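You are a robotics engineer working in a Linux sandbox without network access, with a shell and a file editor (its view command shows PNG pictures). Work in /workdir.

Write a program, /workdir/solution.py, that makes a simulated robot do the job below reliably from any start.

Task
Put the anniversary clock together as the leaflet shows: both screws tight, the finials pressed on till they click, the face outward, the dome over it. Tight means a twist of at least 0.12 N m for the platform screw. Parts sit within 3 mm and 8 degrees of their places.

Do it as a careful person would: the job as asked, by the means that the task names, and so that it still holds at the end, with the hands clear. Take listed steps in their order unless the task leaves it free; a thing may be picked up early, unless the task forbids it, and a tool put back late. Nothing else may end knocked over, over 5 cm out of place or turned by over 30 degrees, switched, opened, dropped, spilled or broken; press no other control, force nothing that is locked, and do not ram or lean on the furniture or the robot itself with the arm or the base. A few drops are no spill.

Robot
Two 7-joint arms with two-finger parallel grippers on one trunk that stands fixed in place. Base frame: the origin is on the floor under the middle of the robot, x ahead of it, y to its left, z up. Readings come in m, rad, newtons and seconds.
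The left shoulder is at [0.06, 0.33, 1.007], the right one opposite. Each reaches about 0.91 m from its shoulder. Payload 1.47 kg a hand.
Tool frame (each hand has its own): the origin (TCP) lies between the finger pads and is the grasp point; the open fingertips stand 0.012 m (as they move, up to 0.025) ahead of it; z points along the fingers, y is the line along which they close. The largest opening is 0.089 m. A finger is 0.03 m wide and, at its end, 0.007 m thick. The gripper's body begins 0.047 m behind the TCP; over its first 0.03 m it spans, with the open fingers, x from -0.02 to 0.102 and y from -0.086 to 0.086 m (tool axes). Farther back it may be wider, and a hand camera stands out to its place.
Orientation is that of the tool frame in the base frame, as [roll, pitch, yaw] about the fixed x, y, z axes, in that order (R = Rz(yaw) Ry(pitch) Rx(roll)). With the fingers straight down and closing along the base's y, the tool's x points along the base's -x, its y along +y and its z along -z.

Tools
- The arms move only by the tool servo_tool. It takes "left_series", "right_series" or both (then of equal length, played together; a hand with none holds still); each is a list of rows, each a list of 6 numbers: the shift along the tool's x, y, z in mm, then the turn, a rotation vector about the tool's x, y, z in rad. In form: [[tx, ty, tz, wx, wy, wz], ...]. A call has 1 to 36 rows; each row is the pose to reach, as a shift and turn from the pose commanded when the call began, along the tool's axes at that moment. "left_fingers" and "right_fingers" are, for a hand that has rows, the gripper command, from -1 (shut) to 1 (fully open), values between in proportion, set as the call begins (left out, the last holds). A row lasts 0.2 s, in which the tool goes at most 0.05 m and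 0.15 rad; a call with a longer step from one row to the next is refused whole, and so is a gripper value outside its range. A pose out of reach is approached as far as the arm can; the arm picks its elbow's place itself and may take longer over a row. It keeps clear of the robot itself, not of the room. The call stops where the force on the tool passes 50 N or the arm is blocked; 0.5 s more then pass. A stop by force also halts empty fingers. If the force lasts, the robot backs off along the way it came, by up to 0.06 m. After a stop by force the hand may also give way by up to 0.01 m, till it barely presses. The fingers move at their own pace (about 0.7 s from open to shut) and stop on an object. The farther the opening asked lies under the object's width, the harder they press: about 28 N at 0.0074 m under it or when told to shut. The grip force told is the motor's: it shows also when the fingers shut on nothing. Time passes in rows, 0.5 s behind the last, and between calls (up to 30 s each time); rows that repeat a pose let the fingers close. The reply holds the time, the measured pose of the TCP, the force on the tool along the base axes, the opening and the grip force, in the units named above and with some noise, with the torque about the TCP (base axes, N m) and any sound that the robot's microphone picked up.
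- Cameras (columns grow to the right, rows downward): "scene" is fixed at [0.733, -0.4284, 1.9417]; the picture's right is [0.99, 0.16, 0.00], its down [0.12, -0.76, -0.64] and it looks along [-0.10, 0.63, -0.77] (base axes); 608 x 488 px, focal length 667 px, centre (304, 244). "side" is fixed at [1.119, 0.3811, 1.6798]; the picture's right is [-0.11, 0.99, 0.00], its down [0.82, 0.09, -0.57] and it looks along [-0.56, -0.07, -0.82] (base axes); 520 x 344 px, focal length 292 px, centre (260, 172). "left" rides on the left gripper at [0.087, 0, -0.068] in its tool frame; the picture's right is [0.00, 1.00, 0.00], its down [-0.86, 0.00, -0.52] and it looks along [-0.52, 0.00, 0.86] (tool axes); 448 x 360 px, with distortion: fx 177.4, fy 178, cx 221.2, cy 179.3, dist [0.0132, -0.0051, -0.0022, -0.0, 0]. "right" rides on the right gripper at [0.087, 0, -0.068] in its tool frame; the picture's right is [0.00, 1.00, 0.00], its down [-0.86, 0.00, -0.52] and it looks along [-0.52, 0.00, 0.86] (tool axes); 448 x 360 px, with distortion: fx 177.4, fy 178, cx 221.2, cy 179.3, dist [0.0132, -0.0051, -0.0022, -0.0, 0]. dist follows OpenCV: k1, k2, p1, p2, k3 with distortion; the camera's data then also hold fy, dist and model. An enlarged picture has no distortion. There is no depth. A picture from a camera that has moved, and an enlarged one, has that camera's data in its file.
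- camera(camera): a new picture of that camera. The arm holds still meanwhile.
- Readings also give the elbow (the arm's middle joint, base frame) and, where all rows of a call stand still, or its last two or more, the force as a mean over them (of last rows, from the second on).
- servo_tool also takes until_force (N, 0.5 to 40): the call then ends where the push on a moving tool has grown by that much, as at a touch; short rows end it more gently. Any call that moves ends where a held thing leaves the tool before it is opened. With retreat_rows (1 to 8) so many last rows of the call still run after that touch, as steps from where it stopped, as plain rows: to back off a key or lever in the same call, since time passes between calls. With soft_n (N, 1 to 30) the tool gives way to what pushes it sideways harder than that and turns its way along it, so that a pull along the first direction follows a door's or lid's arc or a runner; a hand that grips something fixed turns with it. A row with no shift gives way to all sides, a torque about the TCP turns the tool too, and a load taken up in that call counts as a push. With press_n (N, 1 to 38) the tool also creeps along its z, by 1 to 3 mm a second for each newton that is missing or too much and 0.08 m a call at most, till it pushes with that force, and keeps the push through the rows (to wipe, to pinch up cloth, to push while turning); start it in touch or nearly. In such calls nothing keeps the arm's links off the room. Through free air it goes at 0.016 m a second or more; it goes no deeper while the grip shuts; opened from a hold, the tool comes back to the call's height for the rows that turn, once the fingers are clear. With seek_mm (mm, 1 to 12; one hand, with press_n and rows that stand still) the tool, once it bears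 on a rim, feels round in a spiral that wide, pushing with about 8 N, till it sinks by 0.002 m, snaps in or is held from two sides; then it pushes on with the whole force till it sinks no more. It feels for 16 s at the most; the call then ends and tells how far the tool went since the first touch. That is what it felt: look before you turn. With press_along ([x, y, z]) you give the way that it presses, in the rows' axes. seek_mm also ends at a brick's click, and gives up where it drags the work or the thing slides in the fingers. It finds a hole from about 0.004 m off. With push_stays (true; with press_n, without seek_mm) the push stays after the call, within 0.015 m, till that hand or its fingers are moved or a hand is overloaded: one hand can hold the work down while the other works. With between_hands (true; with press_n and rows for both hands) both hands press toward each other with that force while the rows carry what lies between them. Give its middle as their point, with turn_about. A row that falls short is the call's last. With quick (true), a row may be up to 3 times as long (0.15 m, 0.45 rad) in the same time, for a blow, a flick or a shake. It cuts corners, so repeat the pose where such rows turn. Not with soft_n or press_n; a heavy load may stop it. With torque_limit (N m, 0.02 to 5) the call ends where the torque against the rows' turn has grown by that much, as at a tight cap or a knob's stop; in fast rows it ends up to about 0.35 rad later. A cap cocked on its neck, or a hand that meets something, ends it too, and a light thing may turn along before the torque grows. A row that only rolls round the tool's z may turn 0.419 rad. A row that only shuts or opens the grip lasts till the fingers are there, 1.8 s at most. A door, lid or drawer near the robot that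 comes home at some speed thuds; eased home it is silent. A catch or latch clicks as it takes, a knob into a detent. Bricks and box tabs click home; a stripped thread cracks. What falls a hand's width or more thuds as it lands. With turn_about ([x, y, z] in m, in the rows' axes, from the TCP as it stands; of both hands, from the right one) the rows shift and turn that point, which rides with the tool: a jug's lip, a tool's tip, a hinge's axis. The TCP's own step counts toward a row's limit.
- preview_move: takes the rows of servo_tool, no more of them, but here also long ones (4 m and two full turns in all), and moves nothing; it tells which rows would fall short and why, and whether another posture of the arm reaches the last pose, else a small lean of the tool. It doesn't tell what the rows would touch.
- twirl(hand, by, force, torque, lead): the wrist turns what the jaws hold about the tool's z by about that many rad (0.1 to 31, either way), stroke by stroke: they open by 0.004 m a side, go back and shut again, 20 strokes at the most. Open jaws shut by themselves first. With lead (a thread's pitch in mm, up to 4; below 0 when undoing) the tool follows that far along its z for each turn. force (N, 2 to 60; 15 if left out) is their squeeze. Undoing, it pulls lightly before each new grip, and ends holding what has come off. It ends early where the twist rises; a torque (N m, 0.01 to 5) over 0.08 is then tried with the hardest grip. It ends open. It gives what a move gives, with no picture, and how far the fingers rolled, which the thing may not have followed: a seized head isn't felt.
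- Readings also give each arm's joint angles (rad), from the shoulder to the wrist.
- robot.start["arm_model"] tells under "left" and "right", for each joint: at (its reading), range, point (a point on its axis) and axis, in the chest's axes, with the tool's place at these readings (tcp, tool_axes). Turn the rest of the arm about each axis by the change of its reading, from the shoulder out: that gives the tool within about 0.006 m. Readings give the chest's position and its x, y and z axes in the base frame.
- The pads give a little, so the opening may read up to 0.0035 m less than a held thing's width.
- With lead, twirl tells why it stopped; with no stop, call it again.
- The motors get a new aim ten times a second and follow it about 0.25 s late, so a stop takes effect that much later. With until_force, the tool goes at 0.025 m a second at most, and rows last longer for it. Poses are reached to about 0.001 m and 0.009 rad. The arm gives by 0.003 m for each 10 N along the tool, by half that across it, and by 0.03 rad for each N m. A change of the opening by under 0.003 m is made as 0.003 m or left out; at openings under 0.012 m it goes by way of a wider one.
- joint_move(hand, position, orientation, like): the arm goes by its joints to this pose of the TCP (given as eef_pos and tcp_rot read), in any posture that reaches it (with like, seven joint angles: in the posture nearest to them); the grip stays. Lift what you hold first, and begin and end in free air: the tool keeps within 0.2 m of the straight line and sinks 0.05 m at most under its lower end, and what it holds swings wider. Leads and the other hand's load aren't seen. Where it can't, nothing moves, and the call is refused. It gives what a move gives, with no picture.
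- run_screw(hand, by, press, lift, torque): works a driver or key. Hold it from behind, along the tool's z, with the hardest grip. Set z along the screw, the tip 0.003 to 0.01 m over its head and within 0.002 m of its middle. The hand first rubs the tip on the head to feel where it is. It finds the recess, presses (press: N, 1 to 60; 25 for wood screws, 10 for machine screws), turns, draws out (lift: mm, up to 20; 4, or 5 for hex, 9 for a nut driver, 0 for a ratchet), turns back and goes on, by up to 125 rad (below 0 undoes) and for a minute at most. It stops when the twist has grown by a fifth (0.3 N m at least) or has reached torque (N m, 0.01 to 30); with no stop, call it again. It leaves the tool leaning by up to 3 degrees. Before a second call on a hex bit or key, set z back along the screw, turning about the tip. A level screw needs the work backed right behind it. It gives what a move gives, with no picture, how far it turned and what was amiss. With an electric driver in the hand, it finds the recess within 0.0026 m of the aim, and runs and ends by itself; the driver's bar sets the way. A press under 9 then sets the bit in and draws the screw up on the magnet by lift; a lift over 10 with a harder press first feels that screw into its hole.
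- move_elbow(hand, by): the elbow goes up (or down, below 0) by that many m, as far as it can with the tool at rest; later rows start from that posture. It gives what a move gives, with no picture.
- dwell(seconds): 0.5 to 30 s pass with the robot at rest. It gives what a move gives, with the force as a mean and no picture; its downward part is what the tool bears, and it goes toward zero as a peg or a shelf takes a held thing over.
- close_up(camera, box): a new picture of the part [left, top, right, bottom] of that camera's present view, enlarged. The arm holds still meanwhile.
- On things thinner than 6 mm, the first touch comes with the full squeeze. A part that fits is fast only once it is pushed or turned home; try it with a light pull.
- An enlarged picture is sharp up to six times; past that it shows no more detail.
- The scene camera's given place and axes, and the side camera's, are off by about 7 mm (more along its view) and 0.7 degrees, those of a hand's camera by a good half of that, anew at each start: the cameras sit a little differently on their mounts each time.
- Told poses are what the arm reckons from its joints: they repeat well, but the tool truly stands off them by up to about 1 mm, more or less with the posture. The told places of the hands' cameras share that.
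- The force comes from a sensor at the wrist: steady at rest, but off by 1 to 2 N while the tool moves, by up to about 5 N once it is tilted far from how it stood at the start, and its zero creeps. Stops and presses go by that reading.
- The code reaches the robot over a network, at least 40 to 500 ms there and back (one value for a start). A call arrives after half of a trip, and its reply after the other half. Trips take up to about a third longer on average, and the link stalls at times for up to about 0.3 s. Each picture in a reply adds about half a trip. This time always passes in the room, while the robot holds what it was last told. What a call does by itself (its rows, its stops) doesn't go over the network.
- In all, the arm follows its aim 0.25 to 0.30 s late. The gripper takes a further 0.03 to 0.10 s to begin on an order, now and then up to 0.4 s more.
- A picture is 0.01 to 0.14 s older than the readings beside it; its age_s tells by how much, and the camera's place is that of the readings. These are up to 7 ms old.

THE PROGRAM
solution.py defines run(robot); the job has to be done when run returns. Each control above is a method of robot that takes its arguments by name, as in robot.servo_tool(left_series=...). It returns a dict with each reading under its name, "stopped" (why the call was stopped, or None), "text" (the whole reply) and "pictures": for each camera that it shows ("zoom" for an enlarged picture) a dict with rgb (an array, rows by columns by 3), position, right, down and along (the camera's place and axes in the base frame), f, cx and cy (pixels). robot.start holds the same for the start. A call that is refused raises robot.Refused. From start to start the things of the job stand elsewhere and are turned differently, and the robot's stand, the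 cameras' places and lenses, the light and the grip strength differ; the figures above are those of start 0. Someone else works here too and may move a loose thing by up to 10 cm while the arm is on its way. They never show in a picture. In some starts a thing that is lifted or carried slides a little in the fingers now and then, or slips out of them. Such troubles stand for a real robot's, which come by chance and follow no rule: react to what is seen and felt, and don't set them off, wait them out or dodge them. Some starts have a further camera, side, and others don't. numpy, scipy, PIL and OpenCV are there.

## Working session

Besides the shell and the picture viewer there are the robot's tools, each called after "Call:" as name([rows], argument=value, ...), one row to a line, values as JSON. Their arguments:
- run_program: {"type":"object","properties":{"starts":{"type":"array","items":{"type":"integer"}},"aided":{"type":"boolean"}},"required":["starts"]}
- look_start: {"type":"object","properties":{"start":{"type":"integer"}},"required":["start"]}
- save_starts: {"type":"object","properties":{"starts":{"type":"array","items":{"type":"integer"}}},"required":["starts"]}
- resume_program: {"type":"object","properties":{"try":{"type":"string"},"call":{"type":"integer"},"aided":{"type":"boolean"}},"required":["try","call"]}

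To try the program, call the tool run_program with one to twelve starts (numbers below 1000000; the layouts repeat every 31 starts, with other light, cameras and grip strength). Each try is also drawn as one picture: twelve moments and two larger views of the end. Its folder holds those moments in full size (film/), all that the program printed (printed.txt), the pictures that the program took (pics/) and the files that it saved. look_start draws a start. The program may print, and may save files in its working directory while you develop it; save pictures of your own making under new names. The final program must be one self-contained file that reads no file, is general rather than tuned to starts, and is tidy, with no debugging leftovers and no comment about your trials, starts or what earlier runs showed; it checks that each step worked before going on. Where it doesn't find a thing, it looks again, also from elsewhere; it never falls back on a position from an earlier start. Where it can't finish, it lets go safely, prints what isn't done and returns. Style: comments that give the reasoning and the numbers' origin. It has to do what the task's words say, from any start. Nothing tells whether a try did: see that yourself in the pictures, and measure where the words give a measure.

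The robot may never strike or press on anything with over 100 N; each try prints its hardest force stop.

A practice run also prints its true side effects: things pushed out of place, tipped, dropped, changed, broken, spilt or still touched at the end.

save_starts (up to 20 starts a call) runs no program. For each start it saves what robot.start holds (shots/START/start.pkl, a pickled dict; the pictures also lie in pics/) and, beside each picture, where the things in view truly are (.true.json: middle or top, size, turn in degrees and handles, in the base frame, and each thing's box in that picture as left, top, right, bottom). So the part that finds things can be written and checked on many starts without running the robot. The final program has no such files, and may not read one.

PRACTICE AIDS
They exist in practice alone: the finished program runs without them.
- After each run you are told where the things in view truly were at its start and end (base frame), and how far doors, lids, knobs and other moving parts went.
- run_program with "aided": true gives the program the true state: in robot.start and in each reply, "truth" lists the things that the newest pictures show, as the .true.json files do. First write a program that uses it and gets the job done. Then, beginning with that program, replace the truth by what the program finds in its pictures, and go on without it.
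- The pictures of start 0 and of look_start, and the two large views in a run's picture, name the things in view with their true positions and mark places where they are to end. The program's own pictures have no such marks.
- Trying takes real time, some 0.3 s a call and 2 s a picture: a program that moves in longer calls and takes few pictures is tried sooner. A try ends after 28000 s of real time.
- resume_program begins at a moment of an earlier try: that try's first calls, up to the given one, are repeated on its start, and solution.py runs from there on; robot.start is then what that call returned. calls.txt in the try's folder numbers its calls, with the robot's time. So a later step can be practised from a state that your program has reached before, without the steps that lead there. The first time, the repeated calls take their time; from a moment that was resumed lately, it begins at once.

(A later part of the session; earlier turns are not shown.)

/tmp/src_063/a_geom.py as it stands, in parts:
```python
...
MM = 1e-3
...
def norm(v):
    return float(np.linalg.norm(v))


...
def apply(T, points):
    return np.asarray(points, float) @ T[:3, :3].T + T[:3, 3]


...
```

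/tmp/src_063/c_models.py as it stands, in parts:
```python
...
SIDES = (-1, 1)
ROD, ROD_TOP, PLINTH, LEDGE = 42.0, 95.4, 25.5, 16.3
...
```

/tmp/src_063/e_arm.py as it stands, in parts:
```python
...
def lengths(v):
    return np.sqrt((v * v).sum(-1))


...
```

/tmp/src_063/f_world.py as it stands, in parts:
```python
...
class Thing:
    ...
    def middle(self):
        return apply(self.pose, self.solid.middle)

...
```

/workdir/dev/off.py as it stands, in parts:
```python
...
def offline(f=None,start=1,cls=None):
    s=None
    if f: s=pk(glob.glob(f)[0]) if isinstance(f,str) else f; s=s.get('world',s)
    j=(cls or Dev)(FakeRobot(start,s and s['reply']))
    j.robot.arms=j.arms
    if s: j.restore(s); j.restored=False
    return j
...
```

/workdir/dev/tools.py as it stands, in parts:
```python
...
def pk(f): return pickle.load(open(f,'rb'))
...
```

```bash
cd /workdir; cat dev/lg3.sh; W=130 dev/lg3.sh 063_start25 0 100000 "xxxx" | grep -n -i "screw\|trouble\|While\|sweep\|swept" | cut -c1-170 | tail -90
```

```text
#!/bin/bash
# lg3.sh RUN from to [skip]
awk -v a=$2 -v b=$3 '{ if (match($0,/^ *#[0-9]+/)) {s=substr($0,RSTART,RLENGTH); gsub(/[ #]/,"",s); n=s+0} if (n>=a && n<=b) print }' /workdir/runs/$1/log.txt | grep -v " jm \|^      \|base turn\|step fit\|without\|line up\|twirl {${4:+\|$4}" | sed 's/  */ /g; s/\[.work., //; s/ t=[0-9]*//' | awk '/ plan /{p=$0; next} {if(p!=""){print p; p=""} print}' | cut -c1-${W:-120}
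96:#450 plan screw left 1.2852 right 11.2141 staged [ -15.1 0. 24.45 0. 2268.93 0. ]
97:#462 examine screw [624.4 -97.4 753.9] tilt 0.0 0.8326
98:#462 plan screw left 1.2852 right 2.0403 direct [ -6. 0. 26.53 -0. -3141.59 -0. ]
99:#467 last look screw [624.4 -97.4 753.9] tilt 0.0 0.6667 0.7593
100:#470 grip screw 0.0123 0.0123 [ 0.32 0.22 -0.59 1.59 2.04 -0.61]
101:#476 in hand screw [618.5 34.7 852.4] tilt 0.1 0.8037 [-0.14 -0.06 -0.14 -0.25 1.03 -0. ]
105:TROUBLE the screw slipped out of the right hand 'bring', 'insert', 'line_up', 'move', 'go', 'play', 'use']
108:#679 on seat screw [619.2 35.2 839.3] tilt 0.9 0.9132 [-0.34 0.98 3.57 8.63 13.61 -0. ]
109:#679 step run down screw 1
116:#699 plan screw left 1.2852 right 8.0273 staged [ -15.57 0. 23.78 0. 2094.4 0. ]
117:#710 examine screw [ 799. -372.9 745.7] tilt 180.0 0.7063
118:#710 plan screw left 1.2852 right 5.1033 staged [ -12.14 0. 21.01 0. -610.87 0. ]
119:#715 last look screw [ 799. -372.8 745.9] tilt 180.0 0.6809 0.96
120:#718 grip screw 0.0047 0.0039 [ 0.06 0.18 -0.1 0.48 -1.84 0.17]
122:TROUBLE the screw slipped out of the right hand 'bring', 'take', 'pick', 'move', 'go', 'play', 'use']
124:#811 plan screw left 1.2852 None inf staged None
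125:#822 examine screw [ 915.2 -291.7 744.2] tilt 54.1 0.3864
126:#827 examine screw [ 915.2 -292.3 744.1] tilt 55.0 0.3684
127:TROUBLE the screw is not where it was 'bring', 'take', 'examine']
129:#931 plan screw left 1.2852 None inf staged None
130:#943 examine screw [ 914.2 -290.9 746.3] tilt 24.3 0.3695
131:#947 examine screw [ 913.9 -290.6 747.1] tilt 63.7 0.3889
132:TROUBLE the screw is not where it was 'bring', 'take', 'examine']
134:#1051 plan screw left 1.2852 None inf staged None
135:#1061 examine screw [ 913.8 -290.2 745.2] tilt 48.0 0.29
136:#1066 examine screw [ 914.5 -290.9 746.4] tilt 64.5 0.3947
137:TROUBLE the screw is not where it was 'bring', 'take', 'examine']
139:#1170 plan screw left 1.2852 None inf staged None
140:#1182 examine screw [ 917.4 -293.2 744.2] tilt 65.6 0.2822
141:#1187 examine screw [ 914.3 -290.9 746.4] tilt 47.9 0.2964
142:TROUBLE the screw is not where it was 'bring', 'take', 'examine']
144:#1291 plan screw left 1.2852 None inf staged None
145:#1301 examine screw [ 914.6 -292.3 749.4] tilt 65.3 0.3399
146:#1306 examine screw [ 914. -291. 746.7] tilt 65.2 0.4219
147:#1306 plan screw left 1.2852 None inf staged None
148:#1306 sweep inf
149:TROUBLE no hand can take the screw as it lay 'bring', 'take']
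151:#1403 plan screw left 1.2857 None inf staged None
152:#1415 examine screw [ 914.9 -291.9 744.5] tilt 56.1 0.3516
153:#1420 examine screw [ 913.9 -290.8 746.9] tilt 62.6 0.392
154:TROUBLE the screw is not where it was 'bring', 'take', 'examine']
156:#1512 plan screw left 1.2857 None inf staged None
157:#1522 examine screw [ 914.6 -292. 749.4] tilt 60.5 0.2947
158:#1527 examine screw [ 914.2 -291. 746.3] tilt 64.4 0.3918
159:TROUBLE the screw is not where it was 'bring', 'take', 'examine']
161:#1628 plan screw left 1.2857 None inf staged None
162:#1639 examine screw [ 915.1 -291.1 745. ] tilt 29.1 0.3532
163:#1644 examine screw [ 917. -293.1 744.3] tilt 56.7 0.2955
164:TROUBLE the screw is not where it was 'bring', 'take', 'examine']
```

```bash
cd /workdir; cat > /tmp/d1.py <<'E'
import json,glob,pickle,numpy as np
exec(open('/workdir/dev/off.py').read()); VERBOSE=0
seen={}
for r in sorted(glob.glob('/workdir/runs/06*_start*')):
    n=int(r.split('start')[1])%31
    f=sorted(glob.glob(r+'/s0*.pkl'))
    if not f or n in seen: continue
    s=pk(f[0]); s=s.get('world',s)
    try:
        j=offline(f[1] if len(f)>1 else f[0],1)
    except Exception as e: print(r,e); continue
    b=j.base
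    if not b: print(r,'nobase'); continue
    out=[]
    for a in j.arms:
        rods=apply(b.pose,[(s*ROD*MM,0,0) for s in SIDES])
        out+=[norm((b.middle-a.shoulder)[:2]), lengths((rods-a.shoulder)[:,:2]).max()]
    seen[n]=1
    gaps=[cKDTree(apply(t.pose,t.solid.cloud)[:,:2]).query(b.middle[:2])[0]-.0708 for t in j.world.things if t is not b and not t.host]
    print(n,np.round(b.middle[:2],3),np.round(out,3),np.round(sorted(gaps)[:3],3),f[0].split('/')[-1])
E
export OMP_NUM_THREADS=1 OPENBLAS_NUM_THREADS=1; python /tmp/d1.py; ls runs/063_start26/s*.pkl | head; ls runs/063_start20/s*.pkl | head; ls runs/063_start26 | grep -v "^n\|^s0\|^s1"
```

```text
11 [0.61 0.07] [0.6  0.63 0.68 0.7 ] [0.03 0.07 0.1 ] s0171_weight4.pkl
13 [0.41 0.45] [0.37 0.41 0.85 0.88] [0.05 0.14 0.14] s0163_weight4.pkl
14 [0.64 0.1 ] [0.62 0.67 0.72 0.75] [0.08 0.12 0.14] s0174_weight4.pkl
15 [0.63 0.1 ] [0.61 0.63 0.71 0.74] [0.09 0.1  0.12] s0153_weight4.pkl
16 [0.67 0.07] [0.66 0.69 0.73 0.75] [0.09 0.09 0.11] s0171_weight4.pkl
18 [0.43 0.48] [0.4  0.42 0.89 0.93] [0.1  0.11 0.11] s0164_weight4.pkl
19 [0.67 0.1 ] [0.66 0.69 0.75 0.78] [0.09 0.11 0.13] s0138_pendulum1.pkl
5 [0.64 0.08] [0.63 0.67 0.71 0.71] [0.09 0.1  0.12] s0162_weight4.pkl
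0 [0.45 0.4 ] [0.4  0.44 0.82 0.86] [0.07 0.07 0.1 ] s0164_weight4.pkl
1 [0.6  0.03] [0.62 0.63 0.65 0.69] [0.04 0.07 0.09] s0165_weight4.pkl
2 [0.61 0.12] [0.58 0.62 0.71 0.75] [0.07 0.1  0.11] s0250_weight4.pkl
6 [0.68 0.08] [0.67 0.7  0.74 0.79] [0.09 0.09 0.11] s0155_weight4.pkl
10 [0.6  0.06] [0.6  0.61 0.67 0.7 ] [0.07 0.08 0.1 ] s0166_weight4.pkl
8 [0.64 0.11] [0.62 0.64 0.73 0.75] [0.08 0.09 0.09] s0165_weight4.pkl
9 [0.65 0.08] [0.64 0.68 0.71 0.72] [0.08 0.09 0.11] s0168_weight4.pkl
17 [0.65 0.08] [0.64 0.66 0.72 0.76] [0.06 0.1  0.11] s0156_weight4.pkl
20 [0.69 0.06] [0.68 0.69 0.74 0.78] [0.06 0.07 0.08] s0164_weight4.pkl
21 [0.59 0.06] [0.6  0.61 0.66 0.68] [0.08 0.1  0.12] s0172_weight4.pkl
22 [0.66 0.09] [0.65 0.69 0.73 0.74] [0.05 0.09 0.1 ] s0167_weight4.pkl
23 [0.62 0.08] [0.61 0.65 0.69 0.69] [0.06 0.1  0.11] s0146_weight4.pkl
24 [0.5  0.47] [0.46 0.47 0.91 0.94] [0.09 0.1  0.13] s0156_weight4.pkl
25 [0.65 0.07] [0.64 0.66 0.71 0.75] [0.09 0.09 0.12] s0175_weight4.pkl
26 [0.7  0.04] [0.7  0.73 0.74 0.79] [0.06 0.1  0.11] s0160_weight4.pkl
27 [0.63 0.08] [0.62 0.66 0.7  0.73] [0.09 0.09 0.1 ] s0154_weight4.pkl
runs/063_start26/s0160_weight4.pkl
runs/063_start26/s0198_weight3.pkl
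runs/063_start26/s0234_weight2.pkl
runs/063_start26/s0262_weight2.pkl
runs/063_start26/s0285_weight2.pkl
runs/063_start26/s0309_weight2.pkl
runs/063_start26/s0332_weight2.pkl
runs/063_start26/s0353_weight2.pkl
runs/063_start26/s0377_weight2.pkl
runs/063_start26/s0401_weight2.pkl
runs/063_start20/s0164_weight4.pkl
runs/063_start20/s0203_weight3.pkl
runs/063_start20/s0233_weight2.pkl
runs/063_start20/s0269_weight2.pkl
runs/063_start20/s0385_weight2.pkl
runs/063_start20/s0615_weight2.pkl
runs/063_start20/s0825_weight2.pkl
runs/063_start20/s1052_weight2.pkl
runs/063_start20/s1291_weight2.pkl
runs/063_start20/s1504_weight2.pkl
calls.txt
film
film.png
log.txt
pics
printed.txt
q.pkl
solution.py
```

```bash
cd /workdir; sed -n 385,516p src/f_world.py; cat dev/dbg.py
```

```text
                    first = middle is not None and crossing(a, middle, splits - 1)
                    second = first and crossing(middle, b, splits - 1)
                    if second:
                        return first + second
                return None
            if not elbow_clear(a + (b - a) * share) or room.free(arm, T, opening) < ample or T[2, 3] < lowest:
                return None
        return [b]

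    backs = 0, 0.04, 0.08, 0.14, 0.22
    for lowest in sorted({room.world.unseen, 0}, reverse=True):    # over all that may stand unseen, if the arm can
        low = max(min(T[2, 3] for T, _ in ends), lowest + 0.03)
        for _, height, back in sorted((rise + 1.2 * back, low + rise, back) for back in backs
                                      for rise in (0, 0.03, 0.06, 0.1, 0.14, 0.18, 0.23, 0.29, 0.36)):
            up, down = (next(filter(None, (leg(end, height, b) for b in backs if b >= back)), None) for end in (0, 1))
            postures = up and down and crossing(up[1], down[1])
            if postures:
                return up[0], postures, down[0][::-1][1:] + [goal] * bool(down[0])
    return None


# ---------------------------------------------------------------- choosing a grip

def backed(T, way):
    """The tool's pose that much higher, as nearly as it can go without moving along its closing line."""
    return shift(*(way * unit(UP - T[:3, 1] * T[2, 1]))) @ T


def tightness(gap, ample, least):
    return np.inf if gap < least else 2.0 * max(1 - gap / ample, 0) ** 2


class Stances:
    """The ways for one arm to have a part at one of some poses, with each grip; coming and going straight up."""

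    def __init__(self, arm, room, grips, poses, rise, spare, costs=0.0, surcharge=lambda k: 0.0):
        self.arm, self.room, self.grips, self.poses, self.rise, self.spare = arm, room, grips, poses, rise, spare
        self.surcharge = surcharge    # the part of a pose's cost that takes long to work out
        self.rough = np.zeros((len(grips), len(poses))) + costs    # a quick lower bound of each stance's cost
        for g, rough in enumerate(self.rough):
            tools = poses @ grips[g].pose
            lean, roll = np.arccos(np.clip(-tools[:, 2, 2], -1, 1)), np.arcsin(np.minimum(np.abs(tools[:, 2, 1]), 1))
            lowest = (self.shape(g)[1] @ tools[:, 2, :3].T).min(0) + tools[:, 2, 3]
            rough += 0.3 * lean + 2 * roll + np.where((roll > 0.5) | (lowest < room.world.table + 0.4 * MM), np.inf, 0)
            possible = np.isfinite(rough)
            if possible.any():
                tools = tools[possible]
                rough[possible] += arm.strain(np.array([tools, shift(z=rise) @ tools])).max(0) + room.world.misgivings(arm, tools)
        self.bound, self.known = self.rough.min(1), {}

    def shape(self, g):
        return hand_shape(self.grips[g].width + self.spare, self.grips[g].width)

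    def cost(self, g, k, limit=np.inf):
        grip, shape, pose = self.grips[g], self.shape(g), self.poses[k]
        tool = pose @ grip.pose
        gap, height = self.room.gap(tool, *shape)
        least = 0 if grip.rough else 0.5 * MM    # as a last resort, the fingers may brush a holder
        cost = (self.rough[g, k] + tightness(gap, 5 * MM, least) + tightness(height, 2 * MM, 0.4 * MM) / 2
                + tightness(self.room.forearm_gap(self.arm, tool), 0.02, 0.004))
        for up in np.arange(0.012, self.rise + 0.011, 0.012):
            if cost < limit:
                higher = self.room.gap(backed(tool, up), *shape)[0]
                if higher < gap:
                    cost, gap = cost + tightness(higher, 5 * MM, least), higher
        if cost < limit and tool[2, 2] > -0.99 and self.spare and self.catches(grip, pose):
            return np.inf
        if cost < limit and tool[2, 2] > -0.95 and not self.room.suits(self.arm, raised(tool, self.rise)):
            return np.inf
        return cost + self.surcharge(k) if cost < limit else cost

    def catches(self, grip, pose):
        """Whether leaning fingers, open and on their way up, would catch on the part itself."""
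        boxes = hand_shape(grip.width + self.spare)[0]
        gaps = [box_gaps(grip.solid.cloud, inv(pose) @ backed(pose @ grip.pose, up), boxes, 1).min()
                for up in (0, 0.008, 0.016, 0.028, 0.04)]
        return min(gaps) < min(gaps[0], 0.3 * MM) - 0.3 * MM

    def best(self, g):
        """Cost and number of the best pose for this grip."""
        if g not in self.known:
            self.known[g] = self.search(g)
        return self.known[g]

    def search(self, g):
        best, order = (np.inf, None), np.argsort(self.rough[g])[:min(100, np.isfinite(self.rough[g]).sum())]
        for k in order[~self.room.pierced(self.poses[order] @ self.grips[g].pose, self.shape(g)[0])]:
            if self.rough[g, k] >= best[0]:
                break
            best = min(best, (self.cost(g, k, best[0]), k), key=lambda pair: pair[0])
        return best


class Strokes(Stances):
    """Stances all round a screw, 15 degrees apart; a stroke needs so many steps of them in a row, clockwise."""

    STEPS = 7

    def search(self, g):
        costs = [self.cost(g, k) if np.isfinite(rough) else np.inf for k, rough in enumerate(self.rough[g])]
        worst = np.max([np.roll(costs, step) for step in range(self.STEPS + 1)], axis=0)
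        return worst.min(), int(worst.argmin())


class Plan:
    def __init__(self, cost=np.inf, thing=None, arm=None, grip=None, poses=(None,), spare=OPEN_BY, seat=None):
        self.cost, self.thing, self.arm, self.grip, self.spare = cost, thing, arm, grip, spare
        self.poses, self.taken, self.put = poses, poses[0], poses[-1]    # the part's pose at each end
        self.seat = seat    # None if it is only set down
        self.passes_to = None   # the other hand's plan, if that one gets the part from this one


def best_plan(thing, *ends, seat=None):
    """The cheapest grip that suits these ends of a carry."""
    plan, grips = Plan(), ends[0].grips
    bounds = np.array([g.cost for g in grips]) + sum(end.bound for end in ends)
    for g in np.argsort(bounds):
        cost, poses = bounds[g], []
        for end in ends:
            if cost < plan.cost:
                more, k = end.best(g)
                cost += more - end.bound[g]
                poses.append(None if k is None else end.poses[k])
        if cost < plan.cost:
            plan = Plan(cost, thing, ends[0].arm, grips[g], poses, ends[0].spare, seat)
    return plan


def cheapest(plans):
    return min(plans, key=lambda plan: plan.cost, default=Plan())


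import pickle, time, traceback
np.set_printoptions(suppress=True, linewidth=200, precision=2)
NAMES={'clock base':'base','pendulum':'pendulum','pendulum weight':'weight','pillar':'pillar','platform':'platform','clock movement':'movement','clock face':'face','clear dome':'dome','platform screw':'screw','finial':'finial','stubby screwdriver':'screwdriver'}
def overlay(view,items,others=()):
    im=view.rgb[:,:,::-1].copy()
    for solid,T in items:
        pl,n,wi,wo=outline(view,solid,T,others,4)
        for p,w in zip(view.project(apply(T,pl)),wi):
            cv2.circle(im,(int(round(p[0]*16)),int(round(p[1]*16))),8,(255,0,255) if w==BRASS else (0,0,255),-1,cv2.LINE_AA,4)
    return im
LOG=open('log.txt','a') if not globals().get('OFFLINE') else None
def log(*a):
    if LOG: print(*a,file=LOG,flush=True)
    elif globals().get('VERBOSE',1): print(*a)
QL=[]
class Counted:
    def __init__(s,r): s.r=r; s.n=globals().get('CALL0',0); s.start=r.start; s.Refused=r.Refused; s.truth=r.start.get('truth'); s.last=r.start
    def __getattr__(s,k):
        f=getattr(s.r,k)
        def g(**a):
            s.n+=1
            try: out=f(**a)
            except s.Refused as e:
                h=a.get('hand','left'); log('   #%d REFUSED'%s.n,k,e,np.array(a.get('like',0)),'from',s.last[h+'_joint angles'],np.array(a.get('position',0)),'other',s.last[HANDS[h=='left']+'_eef_pos']); raise
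            if out.get('truth'): s.truth=out['truth']
            if k=='joint_move':
                h=a['hand']; d=np.array(out[h+'_joint angles'])-a['like']; log('   #%d jm'%s.n,h,'dt %.1f'%(out['t']-s.last['t']),'dq %.2f'%np.abs(np.array(a['like'])-s.last[h+'_joint angles']).max(),'dp %.2f'%norm(np.array(a['position'])-s.last[h+'_eef_pos']),'miss %.2f %.1f'%(norm(d),1000*norm(np.array(a['position'])-out[h+'_eef_pos'])),np.array(a['like']).round(1),out['stopped'] or '',out.get('heard') or '')
            elif k not in('close_up','servo_tool','camera','dwell'): log('   #%d'%s.n,k,a,'->',{q:v for q,v in out.items() if not q.startswith(('left','right','chest','text','pictures','truth'))})
            elif out.get('heard') or (out.get('stopped') and 'until_force' not in a): log('   #%d'%s.n,k,'heard',out.get('heard'),'stopped',out.get('stopped'))
            if any('out of reach' in q for q in out) or 'blocked' in str(out.get('stopped')):
                h=a.get('hand') or ('left' if 'left_series' in a else 'right')
                log('   #%d SHORT'%s.n,h,'pos',out[h+'_eef_pos'],'rot',out[h+'_tcp_rot'],'q',out[h+'_joint angles'],'elbow',out[h+'_elbow'],'rows',len(a.get(h+'_series',[])),np.round(a.get(h+'_series',[[0]])[-1],2),'from',s.last[h+'_eef_pos'],s.last[h+'_tcp_rot'],s.last[h+'_joint angles'])
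            if k in('servo_tool','joint_move','twirl','move_elbow'):
                h=a.get('hand') or ('left' if 'left_series' in a else 'right')
                QL.append((s.n,h,k,a.get(h+'_series'),*[[r[h+'_'+x] for x in('eef_pos','tcp_rot','joint angles','elbow')] for r in(s.last,out)]))
                if len(QL)%20==0: pickle.dump(QL,open('q.pkl','wb'))
            if 'left_eef_pos' in out: s.last=out
            return out
        return g
class Noting:
    def dump(self,f,v,**k): pickle.dump(dict(rgb=v.rgb,f=v.f,c=v.centre,told=v.told,off=v.eye.offset,red=v.eye.table_red,arm=[x.name for x in self.arms if x.eye is v.eye][0],w=[x.opening for x in self.arms if x.eye is v.eye][0],world=self.state(),**k),open(f+'.pkl','wb'))
    def note(self,tag,*a):
        if tag=='survey':
            for k,v in enumerate(a[0]):
                cv2.imwrite('n%04d_pan%d.jpg'%(self.robot.n,k),overlay(v,[t.placed for t in self.world.things]))
                if globals().get('KEEP'): self.dump('n%04d_pan%d'%(self.robot.n,k),v)
            a=['table %.4f'%self.world.table]+['\n      %s %s t%.0f'%(p.kind.name,(p.middle*1000).round(0),np.degrees(angle(p.pose[:3,2],UP))) for p in self.world.parts if not p.host]
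        if tag=='plan':
            p=a[-1]; a=a[:-1]+(p.arm and p.arm.name,p.cost,'direct' if p.seat else 'staged',p.grip and to_row(inv(p.grip.pose))*1000)
        if tag=='step' and self.base and LOG: self.save(''.join(c for c in a[0].replace('fit the','').replace('to go','') if c.isalnum()))
        if len(a)>=3 and isinstance(a[0],Thing):
            th,T,views=a[:3]; nm=th.kind.name if th.kind else 'bit'
            others=self.world.near(th.middle,th.solid.radius+.06,[th]+[x.held[0] for x in self.arms if x.held]) if th.kind else ()
            for k,v in enumerate(views):
                f='n%04d_%s_%s%d'%(self.robot.n,tag.replace(' ',''),nm,k)
                cv2.imwrite(f+'.jpg',overlay(v,[(th.solid,T)],others))
                if globals().get('KEEP'): self.dump(f,v,T=T,T0=th.pose,name=nm,held=[(x.held[0].kind.name,x.held[1]) for x in self.arms if x.held])
            a=(nm,(apply(T,th.solid.middle)*1000).round(1),'tilt %.1f'%np.degrees(angle(T[:3,2],UP)))+a[3:]
        log('#%d t=%.0f'%(self.robot.n,self.link.reply['t']),tag,*[round(float(x),4) if isinstance(x,float) else x for x in a])
    def free_hands(self):
        import sys
        if sys.exc_info()[1]: log('TROUBLE',sys.exc_info()[1],[f.name for f in traceback.extract_tb(sys.exc_info()[2])]); self.ntroubles=getattr(self,'ntroubles',0)+1
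        if sys.exc_info()[1] and not isinstance(sys.exc_info()[1],Trouble): log('BUG',traceback.format_exc()); print('BUG')
        super().free_hands()
        if getattr(self,'ntroubles',0)>=globals().get('MAXT',99): self.TRIES=0
    def state(self):
        P=self.world.parts; W=self.world
        return dict(n=self.robot.n,table=W.table,top=W.top,boards=[b.pose for b in W.boards],scenery=[b.pose for b in W.scenery],parts=[(p.kind.name,p.pose,P.index(p.host) if p.host else None) for p in P],
          seats=[(P.index(s.thing) if s.thing else None,s.snug,s.tight) for s in self.seats],cradle=self.cradle,eyes=[(a.eye.offset,a.eye.table_red) for a in self.arms],
          lens={h:{k:self.lens[h][k] for k in('f','cx','cy')} for h in HANDS},arm_model=self.robot.start['arm_model'],reply={k:v for k,v in self.link.reply.items() if k not in('pictures','text','truth','arm_model')})
    def save(self,name): pickle.dump(self.state(),open('s%04d_%s.pkl'%(self.robot.n,name),'wb'))
    def restore(self,s):
        W=self.world=World(s['table']); W.top=s['top']; W.boards=[Thing(b,T) for b,T in zip((LEFT_BOARD,RIGHT_BOARD),s['boards'])]; W.scenery=[Thing(LEAFLET,T) for T in s['scenery']]
        P=W.parts=[part(n,T) for n,T,h in s['parts']]
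        for p,(n,T,h) in zip(P,s['parts']): p.host=None if h is None else P[h]
        for q,(i,a,b) in zip(self.seats,s['seats']): q.thing=None if i is None else P[i]; q.snug,q.tight=a,b
        self.base=next(p for p in P if p.kind.name=='base'); self.cradle=s['cradle']; self.vantages={k:[] for k in range(3)}
        for a,(o,g) in zip(self.arms,s['eyes']): a.eye.offset,a.eye.table_red=o,g
        self.restored=True; self.settle_in()
    def survey(self,afresh=False):
        if getattr(self,'restored',False): self.restored=False
        else: super().survey(afresh)
class Dev(Noting,Job): pass
def begin(cls,robot):
    r=Counted(robot); s=min(map(pickle.loads,STATE),key=lambda s:sum(norm(np.array(s['reply'][h+'_eef_pos'])-robot.start[h+'_eef_pos']) for h in HANDS)) if 'STATE' in globals() else None
    if s: r.n=globals().get("CALL0",s["n"]); r.start=dict(r.start); r.start['arm_model']=s['arm_model']; r.start['pictures']={h:dict(s['lens'][h],rgb=np.zeros((360,448,3),np.uint8)) for h in HANDS}
    j=cls(r); j.seats=[q for q in j.seats if q.kind.name not in globals().get('SKIP',())]
    if s: j.restore(s)
    return j
def run(robot):
    t0=time.time(); j=begin(Dev,robot)
    try: j.work()
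    except Exception: print(traceback.format_exc()[-200:]); log(traceback.format_exc())
    try: j.finish()
    except Exception: log(traceback.format_exc())
    pickle.dump(QL,open('q.pkl','wb')); print('calls',j.robot.n,'t %.0f real %.0f'%(j.link.reply['t'],time.time()-t0))
```

```bash
cd /workdir; cat dev/ed.py; sed -n 95,233p src/e_arm.py
```

```text
import re
def sub(f,a,b,n=1):
    f=f if f.endswith('.py') else f+'.py'
    s=open('/workdir/src/'+f).read(); assert s.count(a)>=1,(f,a); assert n==0 or s.count(a)==n,(f,a,s.count(a)); open('/workdir/src/'+f,'w').write(s.replace(a,b))
        bend = np.arccos(np.clip((UPPER_ARM ** 2 + span ** 2 - FOREARM ** 2) / (2 * UPPER_ARM * span), -1, 1))
        back = -UPPER_ARM * np.cos(np.arctan2((wrist - self.shoulder)[..., 2], out) + bend)
        possible = ((span < ARM_SPAN + 0.008 * slack) & (out > 0.19 - 0.02 * slack) & (twist < WRIST_LIMIT + 0.1 * slack)
                    & (inward < 0.8 + 0.1 * slack) & (T[..., 2, 2] < 0.1 + 0.1 * slack) & (back < self.rear + 0.03 * slack))
        return np.where(possible, np.maximum(span - 0.6, 0) * 12 + 0.08 * twist + np.maximum(twist - 2.3, 0)
                        + np.maximum(0.26 - out, 0) * 10 + np.maximum(inward, 0), np.inf)

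    def posed(self, position, z, twist):
        position, z = np.asarray(position, float), unit(z)
        return frame(position, z, self.neutral_x(position, z)) @ turn(z=twist)

    def chain(self, joints):
        """The tool's pose at these joint angles, and a point and the direction of each joint's axis."""
        T, points, axes = self.chest, [], []
        for point, axis, angle_from_model in zip(self.model["point"], self.model["axis"], joints - self.model["at"]):
            points.append(apply(T, point))
            axes.append(T[:3, :3] @ axis)
            T = T @ shift(*point) @ turn(*unit(axis) * angle_from_model) @ shift(*-point)
        x, _, z = self.model["tool_axes"]
        return T @ frame(self.model["tcp"], z, x), np.array(points), np.array(axes)

    def solve(self, T, joints, pulls=(0, 0, 0)):
        """The least change of the joints that gives a pose, which is how rows are followed; None if it is out of reach.

        Each pull is a step that also draws the elbow up, the forearm's roll to zero and all joints off their limits.
        """
        low, high = self.model["range"].T
        low = np.where(np.arange(7) == 3, STRAIGHT_ELBOW, low)
        margin = np.minimum(np.minimum(joints - low, high - joints) - 0.02, 0.1 if any(pulls) else 0.03)
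        for pull in pulls:
            tool, points, axes = self.chain(joints)
            error = np.r_[T[:3, 3] - tool[:3, 3], 0.3 * to_row(T @ inv(tool))[3:]]
            J = np.vstack([cross(axes, tool[:3, 3] - points).T, 0.3 * axes.T])
            wish = 3 * (np.clip(joints, low + 0.3, high - 0.3) - joints) - joints * [0, 0, 0.3, 0, 0.5, 0, 0]
            wish[:3] += 9 * cross(axes[:3], points[3] - points[:3])[:, 2]
            wish *= pull
            step = wish + J.T @ np.linalg.solve(J @ J.T + 1e-4 * np.eye(6), error - J @ wish)
            joints = joints + step / max(norm(step) / 0.4, 1)
        return joints if norm(error) < 3 * MM and (np.minimum(joints - low, high - joints) > margin).all() else None

    def posture(self, T):
        """The handiest joint angles for a pose, or None."""
        out = self.wrist(T) - self.shoulder
        lean = np.arctan2(T[:3, 2] @ unit(out * [1, 1, 0]), -T[2, 2])
        mirror = self.model["axis"][0, 2]
        guess = np.array([mirror * azimuth(out), 0.5, 0, 1.8, 0, 0.8 - lean, mirror * self.twist(T)])
        guesses = [guess]
        if T[2, 2] > -0.1:    # a level hand that points sideways needs the forearm rolled a quarter turn
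            guesses += [np.r_[guess[:4], 1.4 * s, 1.5, last] for s in SIDES for last in (-1.5, 1.5)]
        for guess in guesses:
            joints = self.solve(T, guess, [0.55] * 26 + [0.2] * 2 + [0] * 3)
            if joints is not None and joints[5] > WRIST_BACK and abs(joints[2]) < ELBOW_ASIDE:
                return joints
        return None

    def swing_to(self, joints):
        T = self.chain(joints)[0]
        with warnings.catch_warnings():    # at a pitch of 90 degrees any of the equal sets of angles will do
            warnings.simplefilter("ignore")
            angles = Rotation.from_matrix(T[:3, :3]).as_euler("xyz").tolist()
        try:
            why = self.use("joint_move", hand=self.name, position=T[:3, 3].tolist(), orientation=angles, like=joints.tolist())
        except NoWay:    # rows lead the hand the same way, if not into the same posture
            why = self.go(*[self.chain(between_them)[0] for between_them in np.linspace(self.reading("joint angles"), joints, 9)[1:]])
        if why:
            raise Stuck(f"the {self.name} arm stopped: {why}")

    def play(self, poses, opening=None, **options):
        """Go through the poses. Returns why the arm stopped short, or None.

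        Rows count from the commanded pose, which isn't told. The tool scatters round it, so it is carried
        on from call to call and drawn toward each reading: the more, the longer the way that led there.
        """
        poses = list(poses)
        if opening is not None:
            options[f"{self.name}_fingers"] = float(np.clip(2 * opening / FULL_OPENING - 1, -1, 1))
        while poses:
            here, doubt, rows = inv(self.aim), self.doubt, []
            while poses and len(rows) < 36:
                row = to_row(here @ poses[0])
                rows.append([float(v) for v in row * [1000, 1000, 1000, 1, 1, 1]])
                last = poses.pop(0)
            why = self.use("servo_tool", **{f"{self.name}_series": rows}, **options)
            if why:
                return why
            off = to_row(inv(last) @ self.pose)
            if "press_n" not in options and norm(off[:3]) < 3 * MM:
                doubt += (0.003 * norm((here @ last)[:3, 3])) ** 2 + 1e-8
                trust = doubt / (doubt + STICK ** 2)
                self.aim, self.doubt = last @ from_row(off * np.repeat([trust, 0.35], 3)), (1 - trust) * doubt
        return None

    def use(self, tool, **arguments):
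        why = self.link.call(tool, **arguments)
        self.aim, self.doubt = self.pose, STICK ** 2
        if self.held and "left the tool" in (why or ""):
            thing, self.held = self.held[0], None
            raise Trouble(f"the {thing.kind.name} slipped out of the {self.name} hand")
        return why

    def go(self, *stations, opening=None, step=0.04, **options):
        poses = [self.aim]
        for T in stations:
            poses += between(poses[-1], T, step)
        return self.play(poses[1:] + poses[-1:], opening, **options)

    def press(self, poses, force, **options):
        """Go through the poses while pushing straight down."""
        return self.play(poses, press_n=max(force, 1), press_along=(-self.pose[2, :3]).tolist(), **options)

    def nudge(self, way):
        """Shift the commanded pose, however far a push holds the tool off it."""
        row = [float(v) for v in way @ self.pose[:3, :3] / MM] + [0, 0, 0]
        self.use("servo_tool", **{f"{self.name}_series": [row, row]})

    def grip(self, opening):
        self.play([self.aim], opening)


class Link:
    """The robot, and the newest readings that it gave."""

    def __init__(self, robot):
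        self.robot, self.reply, self.sounds = robot, robot.start, ""

    def call(self, tool, **arguments):
        """Run a tool that moves; returns why it ended early, or None."""
        try:
            self.reply = getattr(self.robot, tool)(**arguments)
        except self.robot.Refused as refusal:
            raise NoWay(f"{tool} was refused: {refusal}")
        self.sounds += str(self.reply.get("heard", ""))
        return self.reply["stopped"] or next((key for key in self.reply if "out of reach" in key), None)

    @property
    def clicked(self):
        return "snap" in self.sounds or "click" in self.sounds
```

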